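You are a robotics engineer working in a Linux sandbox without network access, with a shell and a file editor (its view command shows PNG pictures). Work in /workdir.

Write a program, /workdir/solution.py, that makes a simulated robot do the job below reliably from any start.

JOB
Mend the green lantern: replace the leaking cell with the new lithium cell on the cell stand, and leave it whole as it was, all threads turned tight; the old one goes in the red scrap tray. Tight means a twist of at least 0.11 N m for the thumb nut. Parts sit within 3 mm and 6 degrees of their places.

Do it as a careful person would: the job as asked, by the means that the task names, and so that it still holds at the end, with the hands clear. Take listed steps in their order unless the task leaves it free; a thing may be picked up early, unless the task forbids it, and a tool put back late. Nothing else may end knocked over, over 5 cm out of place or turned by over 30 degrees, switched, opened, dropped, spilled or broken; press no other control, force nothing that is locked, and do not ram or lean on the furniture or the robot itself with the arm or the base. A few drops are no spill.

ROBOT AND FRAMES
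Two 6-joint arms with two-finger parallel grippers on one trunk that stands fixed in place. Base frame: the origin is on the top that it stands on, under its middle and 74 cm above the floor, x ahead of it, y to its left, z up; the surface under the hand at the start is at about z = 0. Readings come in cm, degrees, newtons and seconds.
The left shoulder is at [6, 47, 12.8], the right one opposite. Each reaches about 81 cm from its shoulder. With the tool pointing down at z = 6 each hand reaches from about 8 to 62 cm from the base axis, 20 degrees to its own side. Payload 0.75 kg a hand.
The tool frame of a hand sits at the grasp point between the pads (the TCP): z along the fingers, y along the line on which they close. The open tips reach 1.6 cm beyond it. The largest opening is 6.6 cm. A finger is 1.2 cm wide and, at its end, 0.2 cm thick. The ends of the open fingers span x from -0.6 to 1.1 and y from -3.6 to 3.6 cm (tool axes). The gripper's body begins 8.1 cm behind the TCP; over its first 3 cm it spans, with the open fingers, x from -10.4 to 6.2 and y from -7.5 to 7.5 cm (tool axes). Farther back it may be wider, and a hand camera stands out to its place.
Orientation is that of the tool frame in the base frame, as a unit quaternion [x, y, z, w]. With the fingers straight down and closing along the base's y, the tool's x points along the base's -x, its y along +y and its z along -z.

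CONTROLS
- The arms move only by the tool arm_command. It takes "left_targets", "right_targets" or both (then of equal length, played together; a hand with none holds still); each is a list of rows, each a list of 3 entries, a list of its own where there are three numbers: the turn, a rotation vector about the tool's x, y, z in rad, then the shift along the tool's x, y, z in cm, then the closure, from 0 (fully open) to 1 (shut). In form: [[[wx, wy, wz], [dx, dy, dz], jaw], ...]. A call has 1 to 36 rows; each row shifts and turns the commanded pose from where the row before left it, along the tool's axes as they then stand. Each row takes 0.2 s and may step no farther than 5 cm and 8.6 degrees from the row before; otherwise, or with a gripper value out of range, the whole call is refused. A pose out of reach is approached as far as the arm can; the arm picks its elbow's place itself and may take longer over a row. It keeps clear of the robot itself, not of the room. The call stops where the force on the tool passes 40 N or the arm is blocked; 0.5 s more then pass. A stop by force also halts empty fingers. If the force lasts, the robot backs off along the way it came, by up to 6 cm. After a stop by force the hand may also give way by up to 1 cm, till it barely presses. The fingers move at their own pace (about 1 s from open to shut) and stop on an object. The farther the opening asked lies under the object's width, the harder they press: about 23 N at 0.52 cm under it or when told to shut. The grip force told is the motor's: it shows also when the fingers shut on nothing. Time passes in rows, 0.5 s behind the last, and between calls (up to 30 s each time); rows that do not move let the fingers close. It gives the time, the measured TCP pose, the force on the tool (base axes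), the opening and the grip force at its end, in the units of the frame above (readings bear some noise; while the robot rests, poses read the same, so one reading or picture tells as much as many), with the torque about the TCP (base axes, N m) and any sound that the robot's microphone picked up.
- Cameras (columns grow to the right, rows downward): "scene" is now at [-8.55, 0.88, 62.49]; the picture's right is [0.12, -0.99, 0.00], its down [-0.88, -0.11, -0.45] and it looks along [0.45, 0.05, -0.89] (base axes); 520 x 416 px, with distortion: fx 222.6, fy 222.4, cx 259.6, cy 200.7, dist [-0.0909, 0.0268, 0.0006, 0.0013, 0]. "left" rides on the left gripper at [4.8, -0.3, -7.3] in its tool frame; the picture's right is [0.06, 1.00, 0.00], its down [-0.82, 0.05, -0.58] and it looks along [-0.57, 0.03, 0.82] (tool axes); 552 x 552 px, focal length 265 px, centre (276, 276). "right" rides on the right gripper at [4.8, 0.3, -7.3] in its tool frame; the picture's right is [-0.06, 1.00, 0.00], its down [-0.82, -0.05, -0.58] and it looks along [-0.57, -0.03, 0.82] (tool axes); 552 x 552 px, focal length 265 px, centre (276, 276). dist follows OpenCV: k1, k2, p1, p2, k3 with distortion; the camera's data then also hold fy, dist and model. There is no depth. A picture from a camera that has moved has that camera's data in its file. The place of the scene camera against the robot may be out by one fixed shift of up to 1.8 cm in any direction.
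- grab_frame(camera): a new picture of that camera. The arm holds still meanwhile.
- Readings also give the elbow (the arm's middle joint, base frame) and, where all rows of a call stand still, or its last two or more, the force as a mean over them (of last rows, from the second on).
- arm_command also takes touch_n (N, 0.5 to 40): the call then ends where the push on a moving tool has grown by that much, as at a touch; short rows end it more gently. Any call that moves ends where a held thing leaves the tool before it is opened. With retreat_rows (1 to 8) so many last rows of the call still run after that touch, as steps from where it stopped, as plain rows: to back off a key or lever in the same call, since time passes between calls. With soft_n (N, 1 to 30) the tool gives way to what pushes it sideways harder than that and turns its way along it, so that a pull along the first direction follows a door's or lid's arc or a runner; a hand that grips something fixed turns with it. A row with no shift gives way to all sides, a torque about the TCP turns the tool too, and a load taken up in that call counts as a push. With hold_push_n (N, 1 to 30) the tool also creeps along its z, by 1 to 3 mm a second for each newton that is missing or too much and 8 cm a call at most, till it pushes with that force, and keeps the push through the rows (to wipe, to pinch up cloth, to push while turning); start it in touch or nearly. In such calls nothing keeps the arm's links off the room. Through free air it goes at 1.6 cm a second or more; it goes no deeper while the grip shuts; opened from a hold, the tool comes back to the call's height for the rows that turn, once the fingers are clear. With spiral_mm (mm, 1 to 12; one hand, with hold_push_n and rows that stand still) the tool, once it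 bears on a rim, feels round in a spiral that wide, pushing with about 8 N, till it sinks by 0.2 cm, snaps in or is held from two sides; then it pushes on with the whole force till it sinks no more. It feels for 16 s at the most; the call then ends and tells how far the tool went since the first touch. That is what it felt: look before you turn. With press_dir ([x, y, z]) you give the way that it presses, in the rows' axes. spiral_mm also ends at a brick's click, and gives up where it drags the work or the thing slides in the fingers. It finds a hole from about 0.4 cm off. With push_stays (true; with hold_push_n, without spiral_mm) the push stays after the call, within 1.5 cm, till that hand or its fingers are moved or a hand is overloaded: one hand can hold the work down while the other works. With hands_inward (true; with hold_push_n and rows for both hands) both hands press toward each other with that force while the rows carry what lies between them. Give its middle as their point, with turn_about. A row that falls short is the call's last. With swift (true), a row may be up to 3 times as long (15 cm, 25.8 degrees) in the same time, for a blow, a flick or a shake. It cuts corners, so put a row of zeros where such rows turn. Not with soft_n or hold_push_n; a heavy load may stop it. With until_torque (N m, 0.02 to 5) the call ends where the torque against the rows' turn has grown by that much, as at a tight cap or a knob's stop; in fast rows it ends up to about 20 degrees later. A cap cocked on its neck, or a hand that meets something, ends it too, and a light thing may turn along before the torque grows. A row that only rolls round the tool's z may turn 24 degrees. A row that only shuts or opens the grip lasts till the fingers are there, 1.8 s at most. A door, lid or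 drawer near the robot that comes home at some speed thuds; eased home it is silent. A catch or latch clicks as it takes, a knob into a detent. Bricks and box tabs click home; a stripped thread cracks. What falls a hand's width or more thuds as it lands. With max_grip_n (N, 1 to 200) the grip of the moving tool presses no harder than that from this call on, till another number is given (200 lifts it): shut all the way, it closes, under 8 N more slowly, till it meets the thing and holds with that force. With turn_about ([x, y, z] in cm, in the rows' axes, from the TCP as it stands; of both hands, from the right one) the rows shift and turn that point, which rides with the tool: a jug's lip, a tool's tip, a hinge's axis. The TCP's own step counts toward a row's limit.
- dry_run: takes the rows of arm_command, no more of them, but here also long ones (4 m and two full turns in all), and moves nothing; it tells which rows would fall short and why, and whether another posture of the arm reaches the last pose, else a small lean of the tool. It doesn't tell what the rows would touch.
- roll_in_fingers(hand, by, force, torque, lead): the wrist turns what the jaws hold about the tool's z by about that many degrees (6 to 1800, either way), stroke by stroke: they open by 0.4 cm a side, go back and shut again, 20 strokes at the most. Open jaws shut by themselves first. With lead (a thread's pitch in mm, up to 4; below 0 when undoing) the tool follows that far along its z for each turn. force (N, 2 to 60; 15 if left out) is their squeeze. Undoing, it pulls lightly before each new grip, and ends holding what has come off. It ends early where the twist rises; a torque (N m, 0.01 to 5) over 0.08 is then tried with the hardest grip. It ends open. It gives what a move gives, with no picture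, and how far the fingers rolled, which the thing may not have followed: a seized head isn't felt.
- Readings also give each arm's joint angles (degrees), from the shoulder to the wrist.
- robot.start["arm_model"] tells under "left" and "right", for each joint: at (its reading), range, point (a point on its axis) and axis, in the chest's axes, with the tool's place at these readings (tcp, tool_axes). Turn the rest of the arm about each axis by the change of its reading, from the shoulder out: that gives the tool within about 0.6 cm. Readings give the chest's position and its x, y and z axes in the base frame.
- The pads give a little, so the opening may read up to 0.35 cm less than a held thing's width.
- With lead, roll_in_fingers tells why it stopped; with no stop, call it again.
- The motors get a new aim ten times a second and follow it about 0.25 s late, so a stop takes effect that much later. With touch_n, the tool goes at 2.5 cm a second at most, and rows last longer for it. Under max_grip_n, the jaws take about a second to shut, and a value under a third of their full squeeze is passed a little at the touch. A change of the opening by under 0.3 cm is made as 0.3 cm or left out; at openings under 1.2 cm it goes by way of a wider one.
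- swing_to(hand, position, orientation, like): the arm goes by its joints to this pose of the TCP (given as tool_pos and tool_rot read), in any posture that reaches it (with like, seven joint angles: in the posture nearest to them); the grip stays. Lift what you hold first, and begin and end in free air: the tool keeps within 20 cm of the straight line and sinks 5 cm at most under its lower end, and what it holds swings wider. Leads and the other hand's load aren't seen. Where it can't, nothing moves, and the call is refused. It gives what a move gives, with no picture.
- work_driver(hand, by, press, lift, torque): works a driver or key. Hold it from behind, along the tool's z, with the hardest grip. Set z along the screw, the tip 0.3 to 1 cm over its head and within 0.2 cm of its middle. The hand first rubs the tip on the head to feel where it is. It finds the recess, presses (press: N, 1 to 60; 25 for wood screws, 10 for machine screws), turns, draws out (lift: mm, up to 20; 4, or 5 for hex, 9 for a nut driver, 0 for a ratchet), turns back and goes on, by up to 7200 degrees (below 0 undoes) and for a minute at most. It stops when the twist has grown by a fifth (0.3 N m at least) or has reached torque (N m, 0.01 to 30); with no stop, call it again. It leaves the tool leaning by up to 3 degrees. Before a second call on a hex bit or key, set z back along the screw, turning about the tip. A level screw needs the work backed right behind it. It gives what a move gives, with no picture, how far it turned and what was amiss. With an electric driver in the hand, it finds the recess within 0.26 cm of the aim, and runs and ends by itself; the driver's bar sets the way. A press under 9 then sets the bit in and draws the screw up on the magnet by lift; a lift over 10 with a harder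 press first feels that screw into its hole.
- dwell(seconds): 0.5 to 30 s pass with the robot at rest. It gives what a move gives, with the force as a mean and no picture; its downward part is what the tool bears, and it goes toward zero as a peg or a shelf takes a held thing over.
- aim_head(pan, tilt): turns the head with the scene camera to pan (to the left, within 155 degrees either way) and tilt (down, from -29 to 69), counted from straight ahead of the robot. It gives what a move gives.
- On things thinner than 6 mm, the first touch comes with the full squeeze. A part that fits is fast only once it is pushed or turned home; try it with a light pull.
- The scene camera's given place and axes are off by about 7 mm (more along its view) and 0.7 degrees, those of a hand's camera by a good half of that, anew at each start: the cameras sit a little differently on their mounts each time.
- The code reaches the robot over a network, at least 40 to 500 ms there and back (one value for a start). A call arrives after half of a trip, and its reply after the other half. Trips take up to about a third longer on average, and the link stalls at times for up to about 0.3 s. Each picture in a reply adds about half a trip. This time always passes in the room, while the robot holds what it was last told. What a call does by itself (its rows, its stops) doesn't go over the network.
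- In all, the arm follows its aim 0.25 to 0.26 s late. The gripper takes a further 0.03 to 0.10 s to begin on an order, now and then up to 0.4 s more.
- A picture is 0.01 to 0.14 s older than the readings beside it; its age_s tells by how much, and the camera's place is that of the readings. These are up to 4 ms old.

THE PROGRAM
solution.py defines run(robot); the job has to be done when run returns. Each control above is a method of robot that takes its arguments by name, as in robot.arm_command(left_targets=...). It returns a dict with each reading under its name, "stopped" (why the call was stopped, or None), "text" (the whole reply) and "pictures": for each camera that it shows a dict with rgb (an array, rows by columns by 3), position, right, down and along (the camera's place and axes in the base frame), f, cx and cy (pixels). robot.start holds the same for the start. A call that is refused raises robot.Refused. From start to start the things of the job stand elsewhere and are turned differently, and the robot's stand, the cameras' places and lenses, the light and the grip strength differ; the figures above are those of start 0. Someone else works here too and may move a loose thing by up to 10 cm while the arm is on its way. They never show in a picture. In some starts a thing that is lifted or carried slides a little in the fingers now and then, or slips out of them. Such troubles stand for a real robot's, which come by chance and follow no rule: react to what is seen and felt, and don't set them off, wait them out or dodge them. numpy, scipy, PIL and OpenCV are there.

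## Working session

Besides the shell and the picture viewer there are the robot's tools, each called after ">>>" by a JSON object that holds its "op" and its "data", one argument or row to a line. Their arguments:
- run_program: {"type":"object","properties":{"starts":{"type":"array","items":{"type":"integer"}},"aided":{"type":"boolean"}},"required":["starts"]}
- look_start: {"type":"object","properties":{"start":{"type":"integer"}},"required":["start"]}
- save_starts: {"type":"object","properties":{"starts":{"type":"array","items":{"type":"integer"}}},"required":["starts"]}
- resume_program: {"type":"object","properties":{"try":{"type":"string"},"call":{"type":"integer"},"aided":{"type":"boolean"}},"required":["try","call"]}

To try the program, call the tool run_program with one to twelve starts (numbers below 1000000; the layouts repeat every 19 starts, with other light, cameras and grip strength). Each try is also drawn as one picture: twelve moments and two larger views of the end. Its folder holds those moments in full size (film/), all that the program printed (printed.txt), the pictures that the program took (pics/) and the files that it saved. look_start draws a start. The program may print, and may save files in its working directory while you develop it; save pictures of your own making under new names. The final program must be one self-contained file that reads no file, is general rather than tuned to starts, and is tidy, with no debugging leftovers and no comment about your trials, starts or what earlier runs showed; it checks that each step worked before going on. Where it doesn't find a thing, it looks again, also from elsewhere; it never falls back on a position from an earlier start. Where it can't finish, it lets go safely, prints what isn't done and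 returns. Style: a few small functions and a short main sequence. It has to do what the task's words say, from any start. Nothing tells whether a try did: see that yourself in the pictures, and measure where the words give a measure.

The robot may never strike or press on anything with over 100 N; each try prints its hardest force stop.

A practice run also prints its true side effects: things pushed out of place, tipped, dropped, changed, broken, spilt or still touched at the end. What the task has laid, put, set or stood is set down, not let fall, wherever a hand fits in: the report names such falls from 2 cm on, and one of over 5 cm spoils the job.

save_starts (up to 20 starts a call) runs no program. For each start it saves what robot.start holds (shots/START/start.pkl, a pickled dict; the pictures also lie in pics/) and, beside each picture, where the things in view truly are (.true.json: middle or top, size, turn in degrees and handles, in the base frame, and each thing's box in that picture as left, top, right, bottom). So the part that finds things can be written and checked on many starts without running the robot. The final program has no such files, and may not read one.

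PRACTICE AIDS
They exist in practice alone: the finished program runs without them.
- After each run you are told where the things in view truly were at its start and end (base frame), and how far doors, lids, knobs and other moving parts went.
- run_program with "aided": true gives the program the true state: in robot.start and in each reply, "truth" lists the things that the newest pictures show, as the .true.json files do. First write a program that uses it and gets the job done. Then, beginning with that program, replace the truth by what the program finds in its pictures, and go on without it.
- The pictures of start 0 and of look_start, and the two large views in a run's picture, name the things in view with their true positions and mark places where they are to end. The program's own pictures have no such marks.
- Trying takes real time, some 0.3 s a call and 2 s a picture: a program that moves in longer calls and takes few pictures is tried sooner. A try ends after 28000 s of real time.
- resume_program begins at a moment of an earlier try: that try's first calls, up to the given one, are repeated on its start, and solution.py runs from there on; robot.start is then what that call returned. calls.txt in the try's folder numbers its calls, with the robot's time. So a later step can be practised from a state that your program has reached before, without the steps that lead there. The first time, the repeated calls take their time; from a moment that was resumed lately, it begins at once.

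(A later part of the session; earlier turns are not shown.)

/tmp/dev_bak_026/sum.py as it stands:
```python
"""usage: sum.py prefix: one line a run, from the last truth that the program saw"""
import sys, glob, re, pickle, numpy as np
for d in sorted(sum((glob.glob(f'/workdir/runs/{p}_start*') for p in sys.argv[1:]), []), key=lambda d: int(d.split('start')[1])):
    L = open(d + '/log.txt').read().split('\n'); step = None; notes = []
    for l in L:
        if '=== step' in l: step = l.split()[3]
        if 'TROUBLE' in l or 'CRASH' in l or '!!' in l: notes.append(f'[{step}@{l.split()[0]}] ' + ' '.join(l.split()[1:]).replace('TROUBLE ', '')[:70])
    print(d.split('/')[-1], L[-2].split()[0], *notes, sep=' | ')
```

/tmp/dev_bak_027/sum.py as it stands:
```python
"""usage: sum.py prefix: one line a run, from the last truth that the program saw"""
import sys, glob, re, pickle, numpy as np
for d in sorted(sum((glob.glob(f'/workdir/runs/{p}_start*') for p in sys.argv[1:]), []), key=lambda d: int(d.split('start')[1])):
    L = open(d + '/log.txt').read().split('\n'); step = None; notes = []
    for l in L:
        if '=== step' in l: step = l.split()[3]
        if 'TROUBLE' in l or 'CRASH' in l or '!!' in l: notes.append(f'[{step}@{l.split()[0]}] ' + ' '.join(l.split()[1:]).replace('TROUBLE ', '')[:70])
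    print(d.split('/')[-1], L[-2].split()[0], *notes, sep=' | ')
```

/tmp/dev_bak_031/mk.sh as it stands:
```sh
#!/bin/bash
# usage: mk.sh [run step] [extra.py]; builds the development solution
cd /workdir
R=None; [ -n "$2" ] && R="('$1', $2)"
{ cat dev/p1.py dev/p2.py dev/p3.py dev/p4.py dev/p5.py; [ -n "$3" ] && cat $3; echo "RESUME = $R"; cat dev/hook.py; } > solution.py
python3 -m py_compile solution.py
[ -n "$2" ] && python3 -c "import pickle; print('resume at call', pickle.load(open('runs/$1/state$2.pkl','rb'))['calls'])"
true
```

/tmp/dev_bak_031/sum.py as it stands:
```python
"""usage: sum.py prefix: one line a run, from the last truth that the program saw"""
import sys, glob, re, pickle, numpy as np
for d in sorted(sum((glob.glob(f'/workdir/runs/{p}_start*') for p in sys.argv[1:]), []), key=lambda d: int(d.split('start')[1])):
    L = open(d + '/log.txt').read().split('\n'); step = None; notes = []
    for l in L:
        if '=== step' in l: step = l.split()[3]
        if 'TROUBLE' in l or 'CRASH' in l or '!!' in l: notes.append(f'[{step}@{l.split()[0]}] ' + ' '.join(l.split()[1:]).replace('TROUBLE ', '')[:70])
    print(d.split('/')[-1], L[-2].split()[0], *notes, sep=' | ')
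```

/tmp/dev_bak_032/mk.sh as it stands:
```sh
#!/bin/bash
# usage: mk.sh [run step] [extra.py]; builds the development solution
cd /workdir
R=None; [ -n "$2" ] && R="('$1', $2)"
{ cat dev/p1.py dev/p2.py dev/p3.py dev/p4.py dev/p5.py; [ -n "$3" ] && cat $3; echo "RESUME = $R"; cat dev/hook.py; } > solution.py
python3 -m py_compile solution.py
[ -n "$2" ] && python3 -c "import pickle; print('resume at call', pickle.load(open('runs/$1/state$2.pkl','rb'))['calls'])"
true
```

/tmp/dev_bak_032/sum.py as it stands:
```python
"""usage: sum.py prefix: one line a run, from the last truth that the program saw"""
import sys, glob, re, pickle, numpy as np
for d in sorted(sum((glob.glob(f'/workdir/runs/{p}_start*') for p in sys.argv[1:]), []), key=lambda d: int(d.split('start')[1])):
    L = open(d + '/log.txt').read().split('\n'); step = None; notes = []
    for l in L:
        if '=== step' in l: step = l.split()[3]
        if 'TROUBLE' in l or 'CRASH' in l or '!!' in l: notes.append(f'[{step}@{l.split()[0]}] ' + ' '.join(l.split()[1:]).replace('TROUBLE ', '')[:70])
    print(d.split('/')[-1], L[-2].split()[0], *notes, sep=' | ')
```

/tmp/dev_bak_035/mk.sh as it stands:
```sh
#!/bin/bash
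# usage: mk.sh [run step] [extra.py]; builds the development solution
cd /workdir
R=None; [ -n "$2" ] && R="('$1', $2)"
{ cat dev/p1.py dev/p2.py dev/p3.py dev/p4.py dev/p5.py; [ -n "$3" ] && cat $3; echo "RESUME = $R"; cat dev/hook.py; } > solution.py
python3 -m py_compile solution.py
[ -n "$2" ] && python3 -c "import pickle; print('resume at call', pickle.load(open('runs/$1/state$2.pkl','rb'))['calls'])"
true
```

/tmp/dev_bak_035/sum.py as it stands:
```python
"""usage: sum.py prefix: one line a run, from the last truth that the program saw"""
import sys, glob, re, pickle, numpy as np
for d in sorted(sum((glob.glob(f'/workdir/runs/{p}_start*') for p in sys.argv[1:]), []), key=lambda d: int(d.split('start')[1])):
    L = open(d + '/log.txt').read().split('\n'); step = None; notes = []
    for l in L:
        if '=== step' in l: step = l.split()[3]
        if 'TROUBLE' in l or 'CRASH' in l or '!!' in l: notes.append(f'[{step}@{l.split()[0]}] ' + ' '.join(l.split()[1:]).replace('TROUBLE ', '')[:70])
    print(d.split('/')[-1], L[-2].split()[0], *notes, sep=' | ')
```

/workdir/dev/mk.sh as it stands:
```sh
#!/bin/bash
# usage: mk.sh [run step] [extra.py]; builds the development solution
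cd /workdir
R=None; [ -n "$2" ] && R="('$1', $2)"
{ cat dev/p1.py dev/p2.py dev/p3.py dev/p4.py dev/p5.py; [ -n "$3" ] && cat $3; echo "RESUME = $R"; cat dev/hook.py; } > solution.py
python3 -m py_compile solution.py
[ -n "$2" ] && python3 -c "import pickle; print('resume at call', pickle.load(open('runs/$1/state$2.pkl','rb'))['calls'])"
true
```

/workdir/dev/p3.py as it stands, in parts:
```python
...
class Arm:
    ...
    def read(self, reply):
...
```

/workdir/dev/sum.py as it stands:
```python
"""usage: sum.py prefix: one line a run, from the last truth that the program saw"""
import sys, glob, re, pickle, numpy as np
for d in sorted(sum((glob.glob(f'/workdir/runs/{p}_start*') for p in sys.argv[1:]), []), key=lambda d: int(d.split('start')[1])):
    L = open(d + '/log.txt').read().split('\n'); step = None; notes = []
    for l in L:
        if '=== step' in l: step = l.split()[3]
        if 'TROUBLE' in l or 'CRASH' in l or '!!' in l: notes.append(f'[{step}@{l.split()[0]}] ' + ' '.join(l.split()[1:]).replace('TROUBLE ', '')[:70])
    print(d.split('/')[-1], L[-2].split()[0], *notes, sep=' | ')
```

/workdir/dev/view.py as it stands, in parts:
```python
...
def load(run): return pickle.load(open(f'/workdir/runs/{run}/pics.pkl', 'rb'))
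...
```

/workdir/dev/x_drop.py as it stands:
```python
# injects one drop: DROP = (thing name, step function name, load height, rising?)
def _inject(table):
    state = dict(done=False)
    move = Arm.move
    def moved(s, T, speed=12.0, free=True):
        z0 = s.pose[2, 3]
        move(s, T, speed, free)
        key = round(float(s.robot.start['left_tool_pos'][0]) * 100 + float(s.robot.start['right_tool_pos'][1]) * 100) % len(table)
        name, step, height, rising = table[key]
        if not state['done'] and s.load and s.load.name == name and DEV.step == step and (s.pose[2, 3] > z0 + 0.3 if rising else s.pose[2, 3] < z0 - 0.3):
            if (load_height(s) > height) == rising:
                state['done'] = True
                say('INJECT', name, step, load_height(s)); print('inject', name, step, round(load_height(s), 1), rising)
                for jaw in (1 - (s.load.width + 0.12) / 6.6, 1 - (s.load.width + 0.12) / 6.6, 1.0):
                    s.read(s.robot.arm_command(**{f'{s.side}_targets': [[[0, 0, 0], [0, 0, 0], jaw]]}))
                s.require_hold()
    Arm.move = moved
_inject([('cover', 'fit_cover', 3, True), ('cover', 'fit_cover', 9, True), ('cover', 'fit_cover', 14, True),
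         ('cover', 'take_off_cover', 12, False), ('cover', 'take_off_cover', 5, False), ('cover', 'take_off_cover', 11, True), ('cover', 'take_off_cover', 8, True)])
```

```bash
cd /workdir && python3 - <<'EOF'
s=open('dev/x_drop.py').read()
s=s[:s.index('_inject([')].replace("        name, step, height, rising = table[key]\n", """        at = [tuple(t['centre'][:2]) for t in s.robot.start['truth'] if t['name'] == 'lantern base']
        name, step, height, rising = fixed.get(at[0] if at else None, table[key])
""").replace("def _inject(table):", "def _inject(table, fixed={}):")
open('dev/x_head.py','w').write(s)
open('dev/x_mix.py','w').write(s+'''_inject([('leaking cell', 'scrap_old_cell', 7, True), ('leaking cell', 'scrap_old_cell', 12, False), ('new cell', 'fit_new_cell', 14, True), ('new cell', 'fit_new_cell', 12, False),
         ('thumb nut', 'take_off_nut', 16.2, True), ('thumb nut', 'take_off_nut', 8, False), ('thumb nut', 'fit_nut', 8, True),
         ('cover', 'fit_cover', 9, True), ('cover', 'take_off_cover', 11, True), ('cover', 'take_off_cover', 5, False), ('lantern', 'draw_lantern_near', 1, True)],
        {(16.0, 15.0): ('leaking cell', 'scrap_old_cell', 7, True), (42.3, -8.7): ('new cell', 'fit_new_cell', 12, False)})
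''')
EOF
dev/mk.sh "" "" dev/x_mix.py; python3 - <<'EOF'
import pickle,glob
p=pickle.load(open('/workdir/runs/038_start93/pics.pkl','rb'))
print([t for t in p[3]['truth'] if t['name']=='lantern base'])
EOF
```

```text
[{'name': 'lantern base', 'centre': [16.0, 15.0, 7.6], 'size': [8.4, 5.6, 15.2], 'yaw': -48.0, 'tilt': 0, 'foot_top_z': [0.0, 15.2]}]
```

>>> {"op": "run_program", "data": {
  "starts": [93,94,98,99,100,101,102,103,104,105,106,107],
  "aided": true
}}

```text
start 93: the program ran to its end; ended at 1154 s after 612 calls; force stops 0; side effects: none; picture: runs/039_start93/film.png
truly, at the start (base frame, cm): lantern base middle [16.0, 15.0, 7.6], turned -48.0 degrees; lithium cell middle [38.8, 9.2, 3.3], turned -141.0 degrees; cell cover middle [16.0, 15.0, 5.9], turned -48.0 degrees; reflector disc middle [16.0, 15.0, 8.1], turned -48.0 degrees; lantern globe middle [16.0, 15.0, 10.1], turned -48.0 degrees; lantern hood middle [16.0, 15.0, 13.0], turned -48.0 degrees; thumb nut middle [16.0, 15.0, 14.8], turned -48.0 degrees; red scrap tray top [25.4, -5.0, 0.4], turned -7.0 degrees; light bulb middle [25.0, -58.0, 2.9], turned -8.0 degrees; cell stand middle [32.0, 15.0, 1.0], turned -90.0 degrees
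truly, at the end (base frame, cm): lantern base middle [16.5, 13.3, 7.6], turned -53.0 degrees; cell cover middle [16.5, 13.2, 5.9], turned -53.0 degrees; reflector disc middle [16.6, 13.3, 8.1], turned -49.0 degrees; lantern globe middle [16.7, 13.1, 10.1], turned -55.0 degrees; lantern hood middle [16.6, 13.2, 13.0], turned -57.0 degrees; thumb nut middle [16.5, 13.3, 14.8], turned -106.0 degrees; leaking cell middle [22.7, -3.8, 3.7], turned 106.0 degrees; light bulb middle [25.0, -58.0, 2.9], turned -8.0 degrees; cell stand middle [32.0, 15.0, 1.0], turned -90.0 degrees
inject leaking cell scrap_old_cell 7.7 True
Trying to put the leaking cell in the tray: the leaking cell has slipped from the fingers.
The lantern is mended.

start 94: the program ran to its end; ended at 1739 s after 801 calls; force stops 0; side effects: none; picture: runs/039_start94/film.png
truly, at the start (base frame, cm): lantern base middle [42.3, -8.7, 7.6], turned -20.0 degrees; lithium cell middle [32.0, 4.7, 3.3], turned -142.0 degrees; cell cover middle [42.3, -8.7, 5.9], turned -20.0 degrees; reflector disc middle [42.3, -8.7, 8.1], turned -20.0 degrees; diode tower middle [42.3, -8.7, 10.3], turned -20.0 degrees; lantern globe middle [42.3, -8.7, 10.1], turned -20.0 degrees; lantern hood middle [42.3, -8.7, 13.0], turned -20.0 degrees; thumb nut middle [42.3, -8.7, 14.8], turned -20.0 degrees; red scrap tray top [32.5, -30.0, 0.4], turned -90.0 degrees; scrap tray middle [32.5, -30.0, 1.4], turned -90.0 degrees; travel adapter middle [45.0, 7.0, 2.3], turned -82.0 degrees; cell stand middle [32.0, 20.0, 1.0], turned -90.0 degrees; light bulb middle [25.0, -53.0, 2.9], turned -8.0 degrees; leaflet middle [62.4, 3.3, 13.3], turned -92.0 degrees
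truly, at the end (base frame, cm): lantern base middle [42.3, -8.6, 7.6], turned -20.0 degrees; lithium cell middle [44.3, -9.4, 3.8], turned 2.0 degrees; cell cover middle [42.4, -8.7, 5.9], turned -20.0 degrees; reflector disc middle [42.4, -8.7, 8.1], turned -20.0 degrees; diode tower middle [42.3, -8.7, 10.2], turned -20.0 degrees; lantern globe middle [42.4, -8.6, 10.1], turned -20.0 degrees; lantern hood middle [42.3, -8.7, 13.0], turned -21.0 degrees; thumb nut middle [42.3, -8.6, 14.8], turned -144.0 degrees; leaking cell middle [31.3, -33.1, 3.7], turned -152.0 degrees; red scrap tray top [32.5, -30.0, 0.4], turned -90.0 degrees; light bulb middle [25.0, -53.0, 2.9], turned -8.0 degrees; scrap tray middle [32.5, -30.0, 1.4], turned -90.0 degrees; cell stand middle [32.0, 20.0, 1.0], turned -90.0 degrees
inject new cell fit_new_cell 7.7 False
Trying to put the new cell in the lantern: the new cell has slipped from the fingers.
The lantern is mended.

start 98: the program ran to its end; ended at 1375 s after 713 calls; force stops 0; side effects: none; picture: runs/039_start98/film.png
truly, at the start (base frame, cm): lantern base middle [20.2, 2.8, 7.6], turned -38.0 degrees; lithium cell middle [16.4, 14.7, 3.3], turned -63.0 degrees; cell cover middle [20.2, 2.8, 5.9], turned -38.0 degrees; reflector disc middle [20.2, 2.8, 8.1], turned -38.0 degrees; diode tower middle [20.2, 2.8, 10.3], turned -38.0 degrees; lantern globe middle [20.2, 2.8, 10.1], turned -38.0 degrees; lantern hood middle [20.2, 2.8, 13.0], turned -38.0 degrees; thumb nut middle [20.2, 2.8, 14.8], turned -38.0 degrees; red scrap tray top [39.3, -7.2, 0.4], turned -171.0 degrees; cell stand middle [32.0, 20.0, 1.0], turned -90.0 degrees; scrap tray middle [39.3, -7.2, 1.4], turned -171.0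 degrees; travel adapter middle [45.0, 7.0, 2.3], turned -82.0 degrees; leaflet middle [60.8, -0.7, 13.3], turned -91.0 degrees
truly, at the end (base frame, cm): lantern base middle [20.1, 1.2, 7.6], turned -33.0 degrees; cell cover middle [20.1, 1.2, 5.9], turned -33.0 degrees; reflector disc middle [20.0, 1.2, 8.1], turned -33.0 degrees; lantern globe middle [20.1, 1.2, 10.1], turned -34.0 degrees; lantern hood middle [20.0, 1.2, 13.0], turned -34.0 degrees; thumb nut middle [20.1, 1.2, 14.8], turned -77.0 degrees; leaking cell middle [36.2, -8.8, 3.7], turned 117.0 degrees; red scrap tray top [39.3, -7.2, 0.4], turned -171.0 degrees; light bulb middle [25.0, -53.0, 2.9], turned -8.0 degrees; cell stand middle [32.0, 20.0, 1.0], turned -90.0 degrees
inject leaking cell scrap_old_cell 7.7 True
Trying to put the leaking cell in the tray: the leaking cell has slipped from the fingers.
The lantern is mended.

start 99: the program ran to its end; ended at 2385 s after 1163 calls; force stops 0; side effects: none; picture: runs/039_start99/film.png
truly, at the start (base frame, cm): lantern base middle [31.5, 8.9, 7.6], turned -136.0 degrees; lithium cell middle [29.8, 16.8, 3.3], turned -18.0 degrees; cell cover middle [31.5, 8.9, 5.9], turned -136.0 degrees; reflector disc middle [31.5, 8.9, 8.1], turned -136.0 degrees; diode tower middle [31.5, 8.9, 10.3], turned -136.0 degrees; lantern globe middle [31.5, 8.9, 10.1], turned -136.0 degrees; lantern hood middle [31.5, 8.9, 13.0], turned -136.0 degrees; thumb nut middle [31.5, 8.9, 14.8], turned -136.0 degrees; red scrap tray top [32.5, -25.0, 0.4], turned -90.0 degrees; cell stand middle [32.0, 25.0, 1.0], turned -90.0 degrees; scrap tray middle [32.5, -25.0, 1.4], turned -90.0 degrees; travel adapter middle [45.0,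 12.0, 2.3], turned -82.0 degrees; leaflet middle [59.0, -5.3, 13.3], turned -92.0 degrees
truly, at the end (base frame, cm): lantern base middle [31.5, 9.0, 7.6], turned -137.0 degrees; cell cover middle [31.5, 9.0, 5.9], turned -137.0 degrees; reflector disc middle [31.4, 9.0, 8.1], turned -136.0 degrees; lantern globe middle [31.3, 9.0, 10.1], turned -136.0 degrees; lantern hood middle [31.5, 9.0, 13.0], turned -134.0 degrees; thumb nut middle [31.5, 9.0, 14.8], turned -147.0 degrees; leaking cell middle [31.7, -27.8, 3.7], turned 70.0 degrees; red scrap tray top [32.5, -25.0, 0.4], turned -90.0 degrees; light bulb middle [25.0, -48.0, 2.9], turned -8.0 degrees; cell stand middle [32.0, 25.0, 1.0], turned -90.0 degrees; scrap tray middle [32.5, -25.0, 1.4], turned -90.0 degrees; travel adapter middle [45.0, 12.0, 2.3], turned -82.0 degrees
inject new cell fit_new_cell 16.1 True
Trying to put the new cell in the lantern: the new cell has slipped from the fingers.
Trying to put the new cell in the lantern: something is in the way of the left hand.
Trying to put the new cell in the lantern: something is in the way of the left hand.
Trying to put the thumb nut on the rod: the thumb nut does not go in.
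The lantern is mended.

start 100: the program ran to its end; ended at 923 s after 469 calls; force stops 1, the hardest at 42 N; side effects: ln worn was dropped, not set down; picture: runs/039_start100/film.png
truly, at the start (base frame, cm): lantern base middle [26.3, -6.7, 7.6], turned -95.0 degrees; lithium cell middle [34.4, -13.9, 3.3], turned 84.0 degrees; cell cover middle [26.3, -6.7, 5.9], turned -95.0 degrees; reflector disc middle [26.3, -6.7, 8.1], turned -95.0 degrees; lantern globe middle [26.3, -6.7, 10.1], turned -95.0 degrees; lantern hood middle [26.3, -6.7, 13.0], turned -95.0 degrees; thumb nut middle [26.3, -6.7, 14.8], turned -95.0 degrees; red scrap tray top [32.5, -30.0, 0.4], turned -90.0 degrees; scrap tray middle [32.5, -30.0, 1.4], turned -90.0 degrees; cell stand middle [32.0, 20.0, 1.0], turned -90.0 degrees; light bulb middle [25.0, -53.0, 2.9], turned -8.0 degrees
truly, at the end (base frame, cm): lantern base middle [27.5, -6.0, 7.6], turned -71.0 degrees; lithium cell middle [26.8, -4.0, 3.8], turned -71.0 degrees; lithium cell middle [34.4, -13.9, 3.3], turned 84.0 degrees; cell cover middle [42.4, -42.1, 1.7], turned -173.0 degrees; reflector disc middle [42.4, -42.1, 3.9], turned -173.0 degrees; diode tower middle [42.3, -42.0, 6.1], turned -173.0 degrees; lantern globe middle [42.3, -42.1, 5.9], turned -173.0 degrees; lantern hood middle [42.3, -42.0, 8.8], turned -172.0 degrees; thumb nut middle [40.8, -18.5, 0.8], turned -167.0 degrees; leaking cell middle [21.8, -19.7, 0.9], turned 148.0 degrees; red scrap tray top [30.7, -26.6, 0.4], turned -89.0 degrees; light bulb middle [25.0, -53.0, 2.9], turned -8.0 degrees; scrap tray middle [30.7, -26.6, 1.4], turned -89.0 degrees; cell stand middle [32.0, 20.0, 1.0], turned -90.0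 degrees
inject leaking cell scrap_old_cell 7.6 True
Trying to put the leaking cell in the tray: the leaking cell has slipped from the fingers.
Trying to put the leaking cell in the tray: something is in the way of the right hand.
Trying to put the leaking cell in the tray: something is in the way of the right hand.
Trying to put the leaking cell in the tray: the right arm was stopped: stopped in row 6 (right hand): the force on the tool passed its limit at 42 N (the readings are from after the stop); the commanded pose is now the measured one.
Trying to put the leaking cell in the tray: something is in the way of the right hand.
Not done: put the leaking cell in the tray; put the new cell in the lantern; put the cover back with all that stands on it; put back what has come off the cover; put the thumb nut on the rod; turn the thumb nut tight; stand the lantern where it was.

start 101: the program ran to its end; ended at 2151 s after 1144 calls; force stops 0; side effects: none; picture: runs/039_start101/film.png
truly, at the start (base frame, cm): lantern base middle [11.5, 18.7, 7.6], turned -147.0 degrees; lithium cell middle [31.0, 23.3, 3.3], turned -91.0 degrees; cell cover middle [11.5, 18.7, 5.9], turned -147.0 degrees; reflector disc middle [11.5, 18.7, 8.1], turned -147.0 degrees; lantern globe middle [11.5, 18.7, 10.1], turned -147.0 degrees; lantern hood middle [11.5, 18.7, 13.0], turned -147.0 degrees; thumb nut middle [11.5, 18.7, 14.8], turned -147.0 degrees; red scrap tray top [35.0, -5.0, 0.4], turned 131.0 degrees; light bulb middle [25.0, -48.0, 2.9], turned -8.0 degrees; cell stand middle [29.4, 27.4, 1.0], turned -125.0 degrees
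truly, at the end (base frame, cm): lantern base middle [11.5, 18.7, 7.6], turned -147.0 degrees; cell cover middle [11.5, 18.7, 5.9], turned -147.0 degrees; reflector disc middle [11.5, 18.7, 8.1], turned -77.0 degrees; lantern globe middle [11.5, 18.6, 10.1], turned -68.0 degrees; lantern hood middle [11.5, 18.7, 13.0], turned -67.0 degrees; thumb nut middle [11.5, 18.7, 14.8], turned -158.0 degrees; leaking cell middle [36.7, -7.3, 3.7], turned 53.0 degrees; red scrap tray top [35.0, -5.0, 0.4], turned 131.0 degrees; light bulb middle [25.0, -48.0, 2.9], turned -8.0 degrees; cell stand middle [29.4, 27.4, 1.0], turned -125.0 degrees; travel adapter middle [45.0, 12.0, 2.3], turned -82.0 degrees
inject cover fit_cover 9.1 True
Trying to put the cover back with all that stands on it: the cover has slipped from the fingers.
The lantern is mended.

start 102: the program ran to its end; ended at 1590 s after 752 calls; force stops 0; side effects: none; picture: runs/039_start102/film.png
truly, at the start (base frame, cm): lantern base middle [16.7, 0.4, 7.6], turned -174.0 degrees; lithium cell middle [38.0, 9.0, 3.3], turned -138.0 degrees; cell cover middle [16.7, 0.4, 5.9], turned -174.0 degrees; reflector disc middle [16.7, 0.4, 8.1], turned -174.0 degrees; lantern globe middle [16.7, 0.4, 10.1], turned -174.0 degrees; lantern hood middle [16.7, 0.4, 13.0], turned -174.0 degrees; thumb nut middle [16.7, 0.4, 14.8], turned -174.0 degrees; red scrap tray top [32.9, -15.6, 0.4], turned 141.0 degrees; scrap tray middle [32.9, -15.6, 1.4], turned 141.0 degrees; cell stand middle [32.0, 15.0, 1.0], turned -90.0 degrees; travel adapter middle [45.0, 2.0, 2.3], turned -82.0 degrees; leaflet middle [60.1, -12.6, 13.3], turned -91.0 degrees
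truly, at the end (base frame, cm): lantern base middle [16.7, -0.3, 7.6], turned 172.0 degrees; lithium cell middle [14.6, 0.1, 3.8], turned 146.0 degrees; cell cover middle [16.7, -0.3, 5.9], turned 172.0 degrees; reflector disc middle [16.7, -0.3, 8.1], turned 172.0 degrees; lantern globe middle [16.7, -0.3, 10.1], turned 173.0 degrees; lantern hood middle [16.7, -0.4, 13.0], turned 173.0 degrees; thumb nut middle [16.7, -0.3, 14.8], turned 91.0 degrees; leaking cell middle [30.7, -15.7, 3.7], turned -128.0 degrees; red scrap tray top [32.9, -15.6, 0.4], turned 141.0 degrees; light bulb middle [25.0, -58.0, 2.9], turned -8.0 degrees; scrap tray middle [32.9, -15.6, 1.4], turned 141.0 degrees; cell stand middle [32.0, 15.0, 1.0], turned -90.0 degrees
inject leaking cell scrap_old_cell 2.4 False
Trying to put the leaking cell in the tray: the leaking cell has slipped from the fingers.
The lantern is mended.

start 103: the program ran to its end; ended at 1589 s after 779 calls; force stops 0; side effects: none; picture: runs/039_start103/film.png
truly, at the start (base frame, cm): lantern base middle [26.8, -6.0, 7.6], turned -148.0 degrees; lithium cell middle [46.1, 6.7, 3.3], turned -128.0 degrees; cell cover middle [26.8, -6.0, 5.9], turned -148.0 degrees; reflector disc middle [26.8, -6.0, 8.1], turned -148.0 degrees; diode tower middle [26.8, -6.0, 10.3], turned -148.0 degrees; lantern globe middle [26.8, -6.0, 10.1], turned -148.0 degrees; lantern hood middle [26.8, -6.0, 13.0], turned -148.0 degrees; thumb nut middle [26.8, -6.0, 14.8], turned -148.0 degrees; red scrap tray top [32.5, -25.0, 0.4], turned -90.0 degrees; scrap tray middle [32.5, -25.0, 1.4], turned -90.0 degrees; light bulb middle [25.0, -48.0, 2.9], turned -8.0 degrees; cell stand middle [32.0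, 25.0, 1.0], turned -90.0 degrees; travel adapter middle [45.0, 12.0, 2.3], turned -82.0 degrees
truly, at the end (base frame, cm): lantern base middle [26.8, -6.0, 7.6], turned -148.0 degrees; lithium cell middle [28.6, -4.9, 3.8], turned 90.0 degrees; lithium cell middle [25.0, -7.1, 3.8], turned 153.0 degrees; cell cover middle [26.8, -5.9, 5.9], turned -148.0 degrees; reflector disc middle [26.8, -6.0, 8.1], turned -158.0 degrees; diode tower middle [26.8, -6.0, 10.2], turned -159.0 degrees; lantern globe middle [26.9, -6.0, 10.1], turned -158.0 degrees; lantern hood middle [26.9, -6.0, 13.0], turned -159.0 degrees; thumb nut middle [26.8, -6.0, 14.8], turned -9.0 degrees; leaking cell middle [31.3, -28.0, 3.7], turned 96.0 degrees; red scrap tray top [32.5, -25.0, 0.4], turned -90.0 degrees; light bulb middle [25.0, -48.0, 2.9], turned -8.0 degrees; cell stand middle [32.0, 25.0, 1.0], turned -90.0 degrees; scrap tray middle [32.5, -25.0, 1.4], turned -90.0 degrees; travel adapter middle [45.0, 12.0, 2.3], turned -82.0 degrees
inject thumb nut take_off_nut 16.5 True
Trying to take off the thumb nut: the thumb nut has slipped from the fingers.
Trying to take off the thumb nut: the thumb nut does not come off.
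The lantern is mended.

start 104: the program ran to its end; ended at 1904 s after 782 calls; force stops 0; side effects: none; picture: runs/039_start104/film.png
truly, at the start (base frame, cm): lantern base middle [38.0, 0.8, 7.6], turned -23.0 degrees; lithium cell middle [25.7, 10.4, 3.3], turned -54.0 degrees; cell cover middle [38.0, 0.8, 5.9], turned -23.0 degrees; reflector disc middle [38.0, 0.8, 8.1], turned -23.0 degrees; diode tower middle [38.0, 0.8, 10.3], turned -23.0 degrees; lantern globe middle [38.0, 0.8, 10.1], turned -23.0 degrees; lantern hood middle [38.0, 0.8, 13.0], turned -23.0 degrees; thumb nut middle [38.0, 0.8, 14.8], turned -23.0 degrees; red scrap tray top [32.5, -20.0, 0.4], turned -90.0 degrees; scrap tray middle [32.5, -20.0, 1.4], turned -90.0 degrees; travel adapter middle [45.0, 17.0, 2.3], turned -82.0 degrees; cell stand middle [32.0, 30.0, 1.0], turned -90.0 degrees; leaflet middle [59.5, 10.8, 13.3], turned -88.0 degrees; light bulb middle [25.0, -43.0, 2.9], turned -8.0 degrees
truly, at the end (base frame, cm): lantern base middle [38.0, 0.7, 7.6], turned -23.0 degrees; cell cover middle [38.0, 0.7, 5.9], turned -24.0 degrees; reflector disc middle [38.0, 0.6, 8.1], turned -26.0 degrees; diode tower middle [37.9, 0.7, 10.2], turned -26.0 degrees; lantern globe middle [38.0, 0.7, 10.1], turned -25.0 degrees; lantern hood middle [38.0, 0.8, 13.0], turned -25.0 degrees; thumb nut middle [38.0, 0.7, 14.8], turned -83.0 degrees; leaking cell middle [31.8, -23.1, 3.7], turned 90.0 degrees; red scrap tray top [32.5, -20.0, 0.4], turned -90.0 degrees; light bulb middle [25.0, -43.0, 2.9], turned -8.0 degrees; cell stand middle [32.0, 30.0, 1.0], turned -90.0 degrees; scrap tray middle [32.5, -20.0, 1.4], turned -90.0 degrees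; travel adapter middle [45.0, 17.0, 2.3], turned -82.0 degrees
inject thumb nut fit_nut 16.5 True
Trying to put the thumb nut on the rod: the thumb nut has slipped from the fingers.
The lantern is mended.

start 105: the program ran to its end; ended at 1713 s after 813 calls; force stops 0; side effects: none; picture: runs/039_start105/film.png
truly, at the start (base frame, cm): lantern base middle [35.9, 13.0, 7.6], turned -105.0 degrees; lithium cell middle [31.6, 21.4, 3.3], turned -51.0 degrees; cell cover middle [35.9, 13.0, 5.9], turned -105.0 degrees; reflector disc middle [35.9, 13.0, 8.1], turned -105.0 degrees; diode tower middle [35.9, 13.0, 10.3], turned -105.0 degrees; lantern globe middle [35.9, 13.0, 10.1], turned -105.0 degrees; lantern hood middle [35.9, 13.0, 13.0], turned -105.0 degrees; thumb nut middle [35.9, 13.0, 14.8], turned -105.0 degrees; red scrap tray top [36.3, -0.5, 0.4], turned 5.0 degrees; cell stand middle [32.0, 30.0, 1.0], turned -90.0 degrees; light bulb middle [25.0, -43.0, 2.9], turned -8.0 degrees; travel adapter middle [45.0, 17.0, 2.3], turned -82.0 degrees
truly, at the end (base frame, cm): lantern base middle [37.0, 12.3, 7.6], turned -110.0 degrees; cell cover middle [37.1, 12.2, 5.9], turned -110.0 degrees; reflector disc middle [37.1, 12.3, 8.1], turned -110.0 degrees; lantern globe middle [37.2, 12.3, 10.1], turned -109.0 degrees; lantern hood middle [37.1, 12.3, 13.0], turned -109.0 degrees; thumb nut middle [37.0, 12.3, 14.8], turned 64.0 degrees; leaking cell middle [33.4, -0.1, 3.7], turned 121.0 degrees; light bulb middle [25.0, -43.0, 2.9], turned -8.0 degrees; cell stand middle [32.0, 30.0, 1.0], turned -90.0 degrees; travel adapter middle [45.0, 17.0, 2.3], turned -82.0 degrees
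inject new cell fit_new_cell 16.5 True
Trying to put the new cell in the lantern: the new cell has slipped from the fingers.
The lantern is mended.

start 106: the program ran to its end; ended at 1636 s after 855 calls; force stops 0; side effects: none; picture: runs/039_start106/film.png
truly, at the start (base frame, cm): lantern base middle [31.9, 3.2, 7.6], turned -103.0 degrees; lithium cell middle [19.8, 1.7, 3.3], turned -132.0 degrees; cell cover middle [31.9, 3.2, 5.9], turned -103.0 degrees; reflector disc middle [31.9, 3.2, 8.1], turned -103.0 degrees; lantern globe middle [31.9, 3.2, 10.1], turned -103.0 degrees; lantern hood middle [31.9, 3.2, 13.0], turned -103.0 degrees; thumb nut middle [31.9, 3.2, 14.8], turned -103.0 degrees; red scrap tray top [32.5, -25.0, 0.4], turned -90.0 degrees; cell stand middle [32.0, 25.0, 1.0], turned -90.0 degrees; travel adapter middle [45.0, 12.0, 2.3], turned -82.0 degrees; scrap tray middle [32.5, -25.0, 1.4], turned -90.0 degrees; leaflet middle [58.9, 1.3, 13.3], turned -91.0 degrees
truly, at the end (base frame, cm): lantern base middle [32.0, 3.2, 7.6], turned -104.0 degrees; cell cover middle [31.9, 3.3, 5.9], turned -104.0 degrees; reflector disc middle [31.9, 3.2, 8.1], turned -103.0 degrees; lantern globe middle [31.8, 3.3, 10.1], turned -103.0 degrees; lantern hood middle [31.9, 3.2, 13.0], turned -104.0 degrees; thumb nut middle [32.0, 3.2, 14.8], turned 51.0 degrees; leaking cell middle [31.6, -27.7, 3.7], turned 63.0 degrees; red scrap tray top [32.5, -25.0, 0.4], turned -90.0 degrees; light bulb middle [25.0, -48.0, 2.9], turned -8.0 degrees; scrap tray middle [32.5, -25.0, 1.4], turned -90.0 degrees; cell stand middle [32.0, 25.0, 1.0], turned -90.0 degrees; travel adapter middle [45.0, 12.0, 2.3], turned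 -82.0 degrees
inject thumb nut take_off_nut 16.5 True
Trying to take off the thumb nut: the thumb nut has slipped from the fingers.
Trying to take off the thumb nut: the thumb nut does not come off.
Trying to put the leaking cell in the tray: the leaking cell does not stand where it was put.
The lantern is mended.

start 107: the program ran to its end; ended at 1382 s after 664 calls; force stops 0; side effects: none; picture: runs/039_start107/film.png
truly, at the start (base frame, cm): lantern base middle [17.3, 12.8, 7.6], turned -78.0 degrees; lithium cell middle [39.8, 10.1, 3.3], turned -3.0 degrees; cell cover middle [17.3, 12.8, 5.9], turned -78.0 degrees; reflector disc middle [17.3, 12.8, 8.1], turned -78.0 degrees; lantern globe middle [17.3, 12.8, 10.1], turned -78.0 degrees; lantern hood middle [17.3, 12.8, 13.0], turned -78.0 degrees; thumb nut middle [17.3, 12.8, 14.8], turned -78.0 degrees; red scrap tray top [32.7, -1.5, 0.4], turned -173.0 degrees; cell stand middle [32.0, 30.0, 1.0], turned -90.0 degrees; light bulb middle [25.0, -43.0, 2.9], turned -8.0 degrees; travel adapter middle [45.0, 17.0, 2.3], turned -82.0 degrees
truly, at the end (base frame, cm): lantern base middle [17.3, 12.8, 7.6], turned -77.0 degrees; cell cover middle [17.3, 12.8, 5.9], turned -78.0 degrees; reflector disc middle [17.2, 12.9, 8.1], turned -79.0 degrees; lantern globe middle [17.3, 12.8, 10.1], turned -79.0 degrees; lantern hood middle [17.2, 12.8, 13.0], turned -78.0 degrees; thumb nut middle [17.3, 12.8, 14.8], turned 160.0 degrees; leaking cell middle [29.7, -1.1, 3.7], turned 109.0 degrees; red scrap tray top [32.7, -1.5, 0.4], turned -173.0 degrees; light bulb middle [25.0, -43.0, 2.9], turned -8.0 degrees; cell stand middle [32.0, 30.0, 1.0], turned -90.0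 degrees; travel adapter middle [45.0, 17.0, 2.3], turned -82.0 degrees
inject thumb nut take_off_nut 16.5 True
Trying to take off the thumb nut: the thumb nut has slipped from the fingers.
The lantern is mended.
```

```bash
cd /workdir; python3 dev/sum.py 039 | grep "start100\|start99\|start106"; L() { awk -v a=$2 -v b=$3 '$1>=a && $1<=b' runs/$1/log.txt | grep -v "fit #\|spot" | cut -c1-150 | sed 's/  */ /g'; }; n=$(grep "TROUBLE" runs/039_start100/log.txt | sed -n 3p | awk '{print $1}'); L 039_start100 $((n-75)) $n | grep -v " grip \| move .* 19.5 \]"
```

```text
039_start99 | 1163 | [6@387] !! arm_command None heard: thud | [6@389] the new cell has slipped from the fingers | [6@393] the new cell has slipped from the fingers | [6@427] something is in the way of the left hand | [6@453] something is in the way of the left hand | [9@928] the thumb nut does not go in
039_start100 | 469 | [5@250] the leaking cell has slipped from the fingers | [5@256] the leaking cell has slipped from the fingers | [5@332] something is in the way of the right hand | [5@357] something is in the way of the right hand | [5@360] !! arm_command None right hand out of reach, approached as far as the  | [5@381] !! arm_command stopped in row 6 (right hand): the force on the tool pa | [5@381] the right arm was stopped: stopped in row 6 (right hand): the force on | [5@462] something is in the way of the right hand
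039_start106 | 855 | [2@206] the thumb nut has slipped from the fingers | [2@208] the thumb nut has slipped from the fingers | [2@270] the thumb nut does not come off | [5@503] the leaking cell does not stand where it was put
 261 measure lantern True [27.36 -5.98 0. ] 108.97 None proud -0.08 true [27.5, -6.0] z0.0 yaw -71.0 tilt 0
 261 measure leaking cell False [28.05 -7.99 0.5 ] 108.97 [-2.12 0.5 ] proud -0.02 true [25.5, -23.1] z-0.3 yaw 147.0 tilt 90
 263 measure lantern True [27.35 -5.99 0. ] 108.97 None proud -0.07 true [27.5, -6.0] z0.0 yaw -71.0 tilt 0
 263 measure leaking cell False [28.04 -8. 0.5 ] 108.97 [-2.12 0.5 ] proud -0.02 
 265 measure leaking cell False [28.13 -8.03 0. ] -0.0 None proud -0.02 
 267 r move [28.15 -8. 19.57] err [-0.02 -0.03 -0.02] [-0. 0.2 -0. ] F [-0.9, -1.3, -2.2] w 4.6
 267 === step 5 scrap_old_cell clock 511.2
 268 l move [32.02 47. 25. ] err [0.04 0.01 0.11] [-0.1 -0.3 -0.1] F [0.4, 0.3, 0.3] w 6.59
 271 measure leaking cell False [28.13 -8.03 0. ] -0.0 None proud -0.02 true [25.5, -23.1] z-0.3 yaw 147.0 tilt 90
 274 measure leaking cell False [28.13 -8.03 0. ] -0.0 None proud -0.02 
 275 l move [32.02 47. 25. ] err [-0.05 -0. -0.04] [-0.1 0.1 -0.1] F [0.6, -0.7, -0.4] w 6.59
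 276 r move [ 32. -47. 25.] err [-0.21 0.03 -0.28] [-0.8 -0. -0.1] F [-0.3, -0.1, -0.7] w 4.6
 281 measure leaking cell True [ 26.69 -21.05 0. ] 57.59 None proud 0.07 true [25.5, -23.1] z-0.3 yaw 147.0 tilt 90
 282 l move [32.02 47. 25. ] err [-0.06 0.01 -0.01] [-0.1 -0. -0.1] F [-0.1, -0.7, -0.3] w 6.59
 283 r move [ 32. -47. 25.] err [-0.05 0.1 -0.16] [-0.6 -0. 0.5] F [-0.1, 0.5, -1.5] w 4.6
 285 free place thumb nut [ 40.5 -18.5 0. ]
 289 measure thumb nut True [ 19.65 -19.8 0. ] 63.58 None proud 0.04 true [19.7, -19.8] z0.0 yaw -93.0 tilt 0
 291 r move [ 19.66 -19.55 4.5 ] err [-0.14 -0.08 0. ] [ 0.1 0.3 -0.2] F [-2.1, -1.5, -1.6] w 6.59
 294 measure thumb nut True [ 19.62 -19.8 0. ] 63.58 None proud 0.08 true [19.7, -19.8] z0.0 yaw -93.0 tilt 0
 295 r move [ 19.62 -19.55 4.5 ] err [0.05 0.1 0.04] [0.1 0.1 0.1] F [-0.8, -0.2, -0.3] w 4.5
 296 r move [ 19.62 -19.55 4.5 ] err [ 0.08 0.11 -0.01] [ 0.1 -0.2 -0. ] F [0.5, 1.3, 0.5] w 4.5
 297 r move [ 19.62 -19.55 2.25] err [ 0.01 -0.05 0.03] [ 0. -0. 0.1] F [-0.1, -0.7, -1.5] w 4.5
 299 r move [ 19.62 -19.55 4.25] err [ 0.04 0.07 -0. ] [ 0.1 -0. -0. ] F [0.9, -0.4, -0.6] w 2.91
 301 hold thumb nut [ 0.21 -0.01 0.87] axis [-0.04 -0.05] true [19.8, -19.7] z2.0 yaw -93.0 tilt 0 est [ 19.65 -19.69 2.83] z 2.03 w 2.91
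 302 r move [ 19.65 -19.48 18.72] err [ 0.01 -0.04 0.03] [-0. 0. 0.2] F [0.7, 0.2, 0.3] w 2.91
 305 r move [ 40.7 -18.44 4.22] err [ 0.09 0.01 -0.05] [-0. 0.1 0.1] F [1.3, 0.0, -0.5] w 2.91
 307 hold thumb nut [ 0.21 -0.01 0.87] axis [-0.04 -0.05] true [40.8, -18.6] z2.0 yaw -167.0 tilt 0 est [ 40.58 -18.48 2.76] z 1.96 w 2.91
 308 r move [ 40.7 -18.44 3.22] err [-0.08 -0.02 -0.08] [0.1 0.2 0. ] F [-0.8, -0.7, -0.6] w 2.91
 309 r PUSH [ 40.7 -18.44 2.66] err [0.04 0.03 0.13] [-0.1 -0.2 0. ] F [-0.6, 0.0, -0.7] w 2.91
 310 r PUSH [ 40.7 -18.44 2.18] err [0.01 0.08 0.07] [-0.2 -0.2 -0. ] F [1.6, 0.5, -0.3] w 2.91
 311 r PUSH [ 40.7 -18.44 1.7 ] err [0.05 0.12 0.51] [-0.2 -0.4 -0.1] F [-0.8, 0.4, 5.2] w 2.91
 312 r PUSH [ 40.75 -18.32 2.2 ] err [-0.02 -0.01 0.02] [ 0. 0.1 -0. ] F [0.1, -0.9, -1.5] w 2.91
 314 r move [ 40.75 -18.32 4.95] err [ 0.01 0.13 -0.11] [-0.2 -0.1 -0. ] F [1.8, 2.6, -0.9] w 4.5
 316 measure thumb nut True [ 40.5 -18.39 0. ] 14.69 None proud 0.03 true [40.8, -18.5] z0.0 yaw -167.0 tilt 0
 317 l move [32.02 47. 25. ] err [-0.04 -0. -0.01] [-0.1 -0. 0. ] F [-0.9, 1.1, -0.8] w 6.59
 318 l move [32.02 47. 25. ] err [-0.03 -0.03 0.01] [-0.1 0. 0.1] F [-0.5, 1.0, 0.2] w 6.59
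 320 r move [ 32. -47. 25.] err [-0.03 -0.02 -0.02] [-0.2 -0.4 -0.1] F [1.0, 0.0, 1.4] w 4.5
 322 free place leaking cell [14.5 1.5 0. ]
 326 measure leaking cell True [ 26.73 -21.04 0. ] 57.51 None proud 0.02 true [25.5, -23.1] z-0.3 yaw 147.0 tilt 90
 328 r move [ 26.79 -20.91 3.82] err [0.06 0.12 0.59] [ 0.1 -0.8 -0.3] F [-2.6, -1.4, 6.3] w 6.57
 330 r move [ 26.79 -20.91 3.82] err [0.19 0.08 0.58] [ 0.4 -0.8 -0.1] F [-1.5, -1.7, 14.5] w 3.27
 331 r move [ 26.79 -20.91 3.82] err [0.2 0.11 0.59] [ 0.5 -1. -0.1] F [-2.0, -3.3, 17.2] w 3.27
 332 r move [ 26.79 -20.91 3.82] err [0.21 0.13 0.58] [ 0.4 -0.9 -0.1] F [-1.3, -3.3, 13.2] w 3.29
 332 TROUBLE something is in the way of the right hand
```

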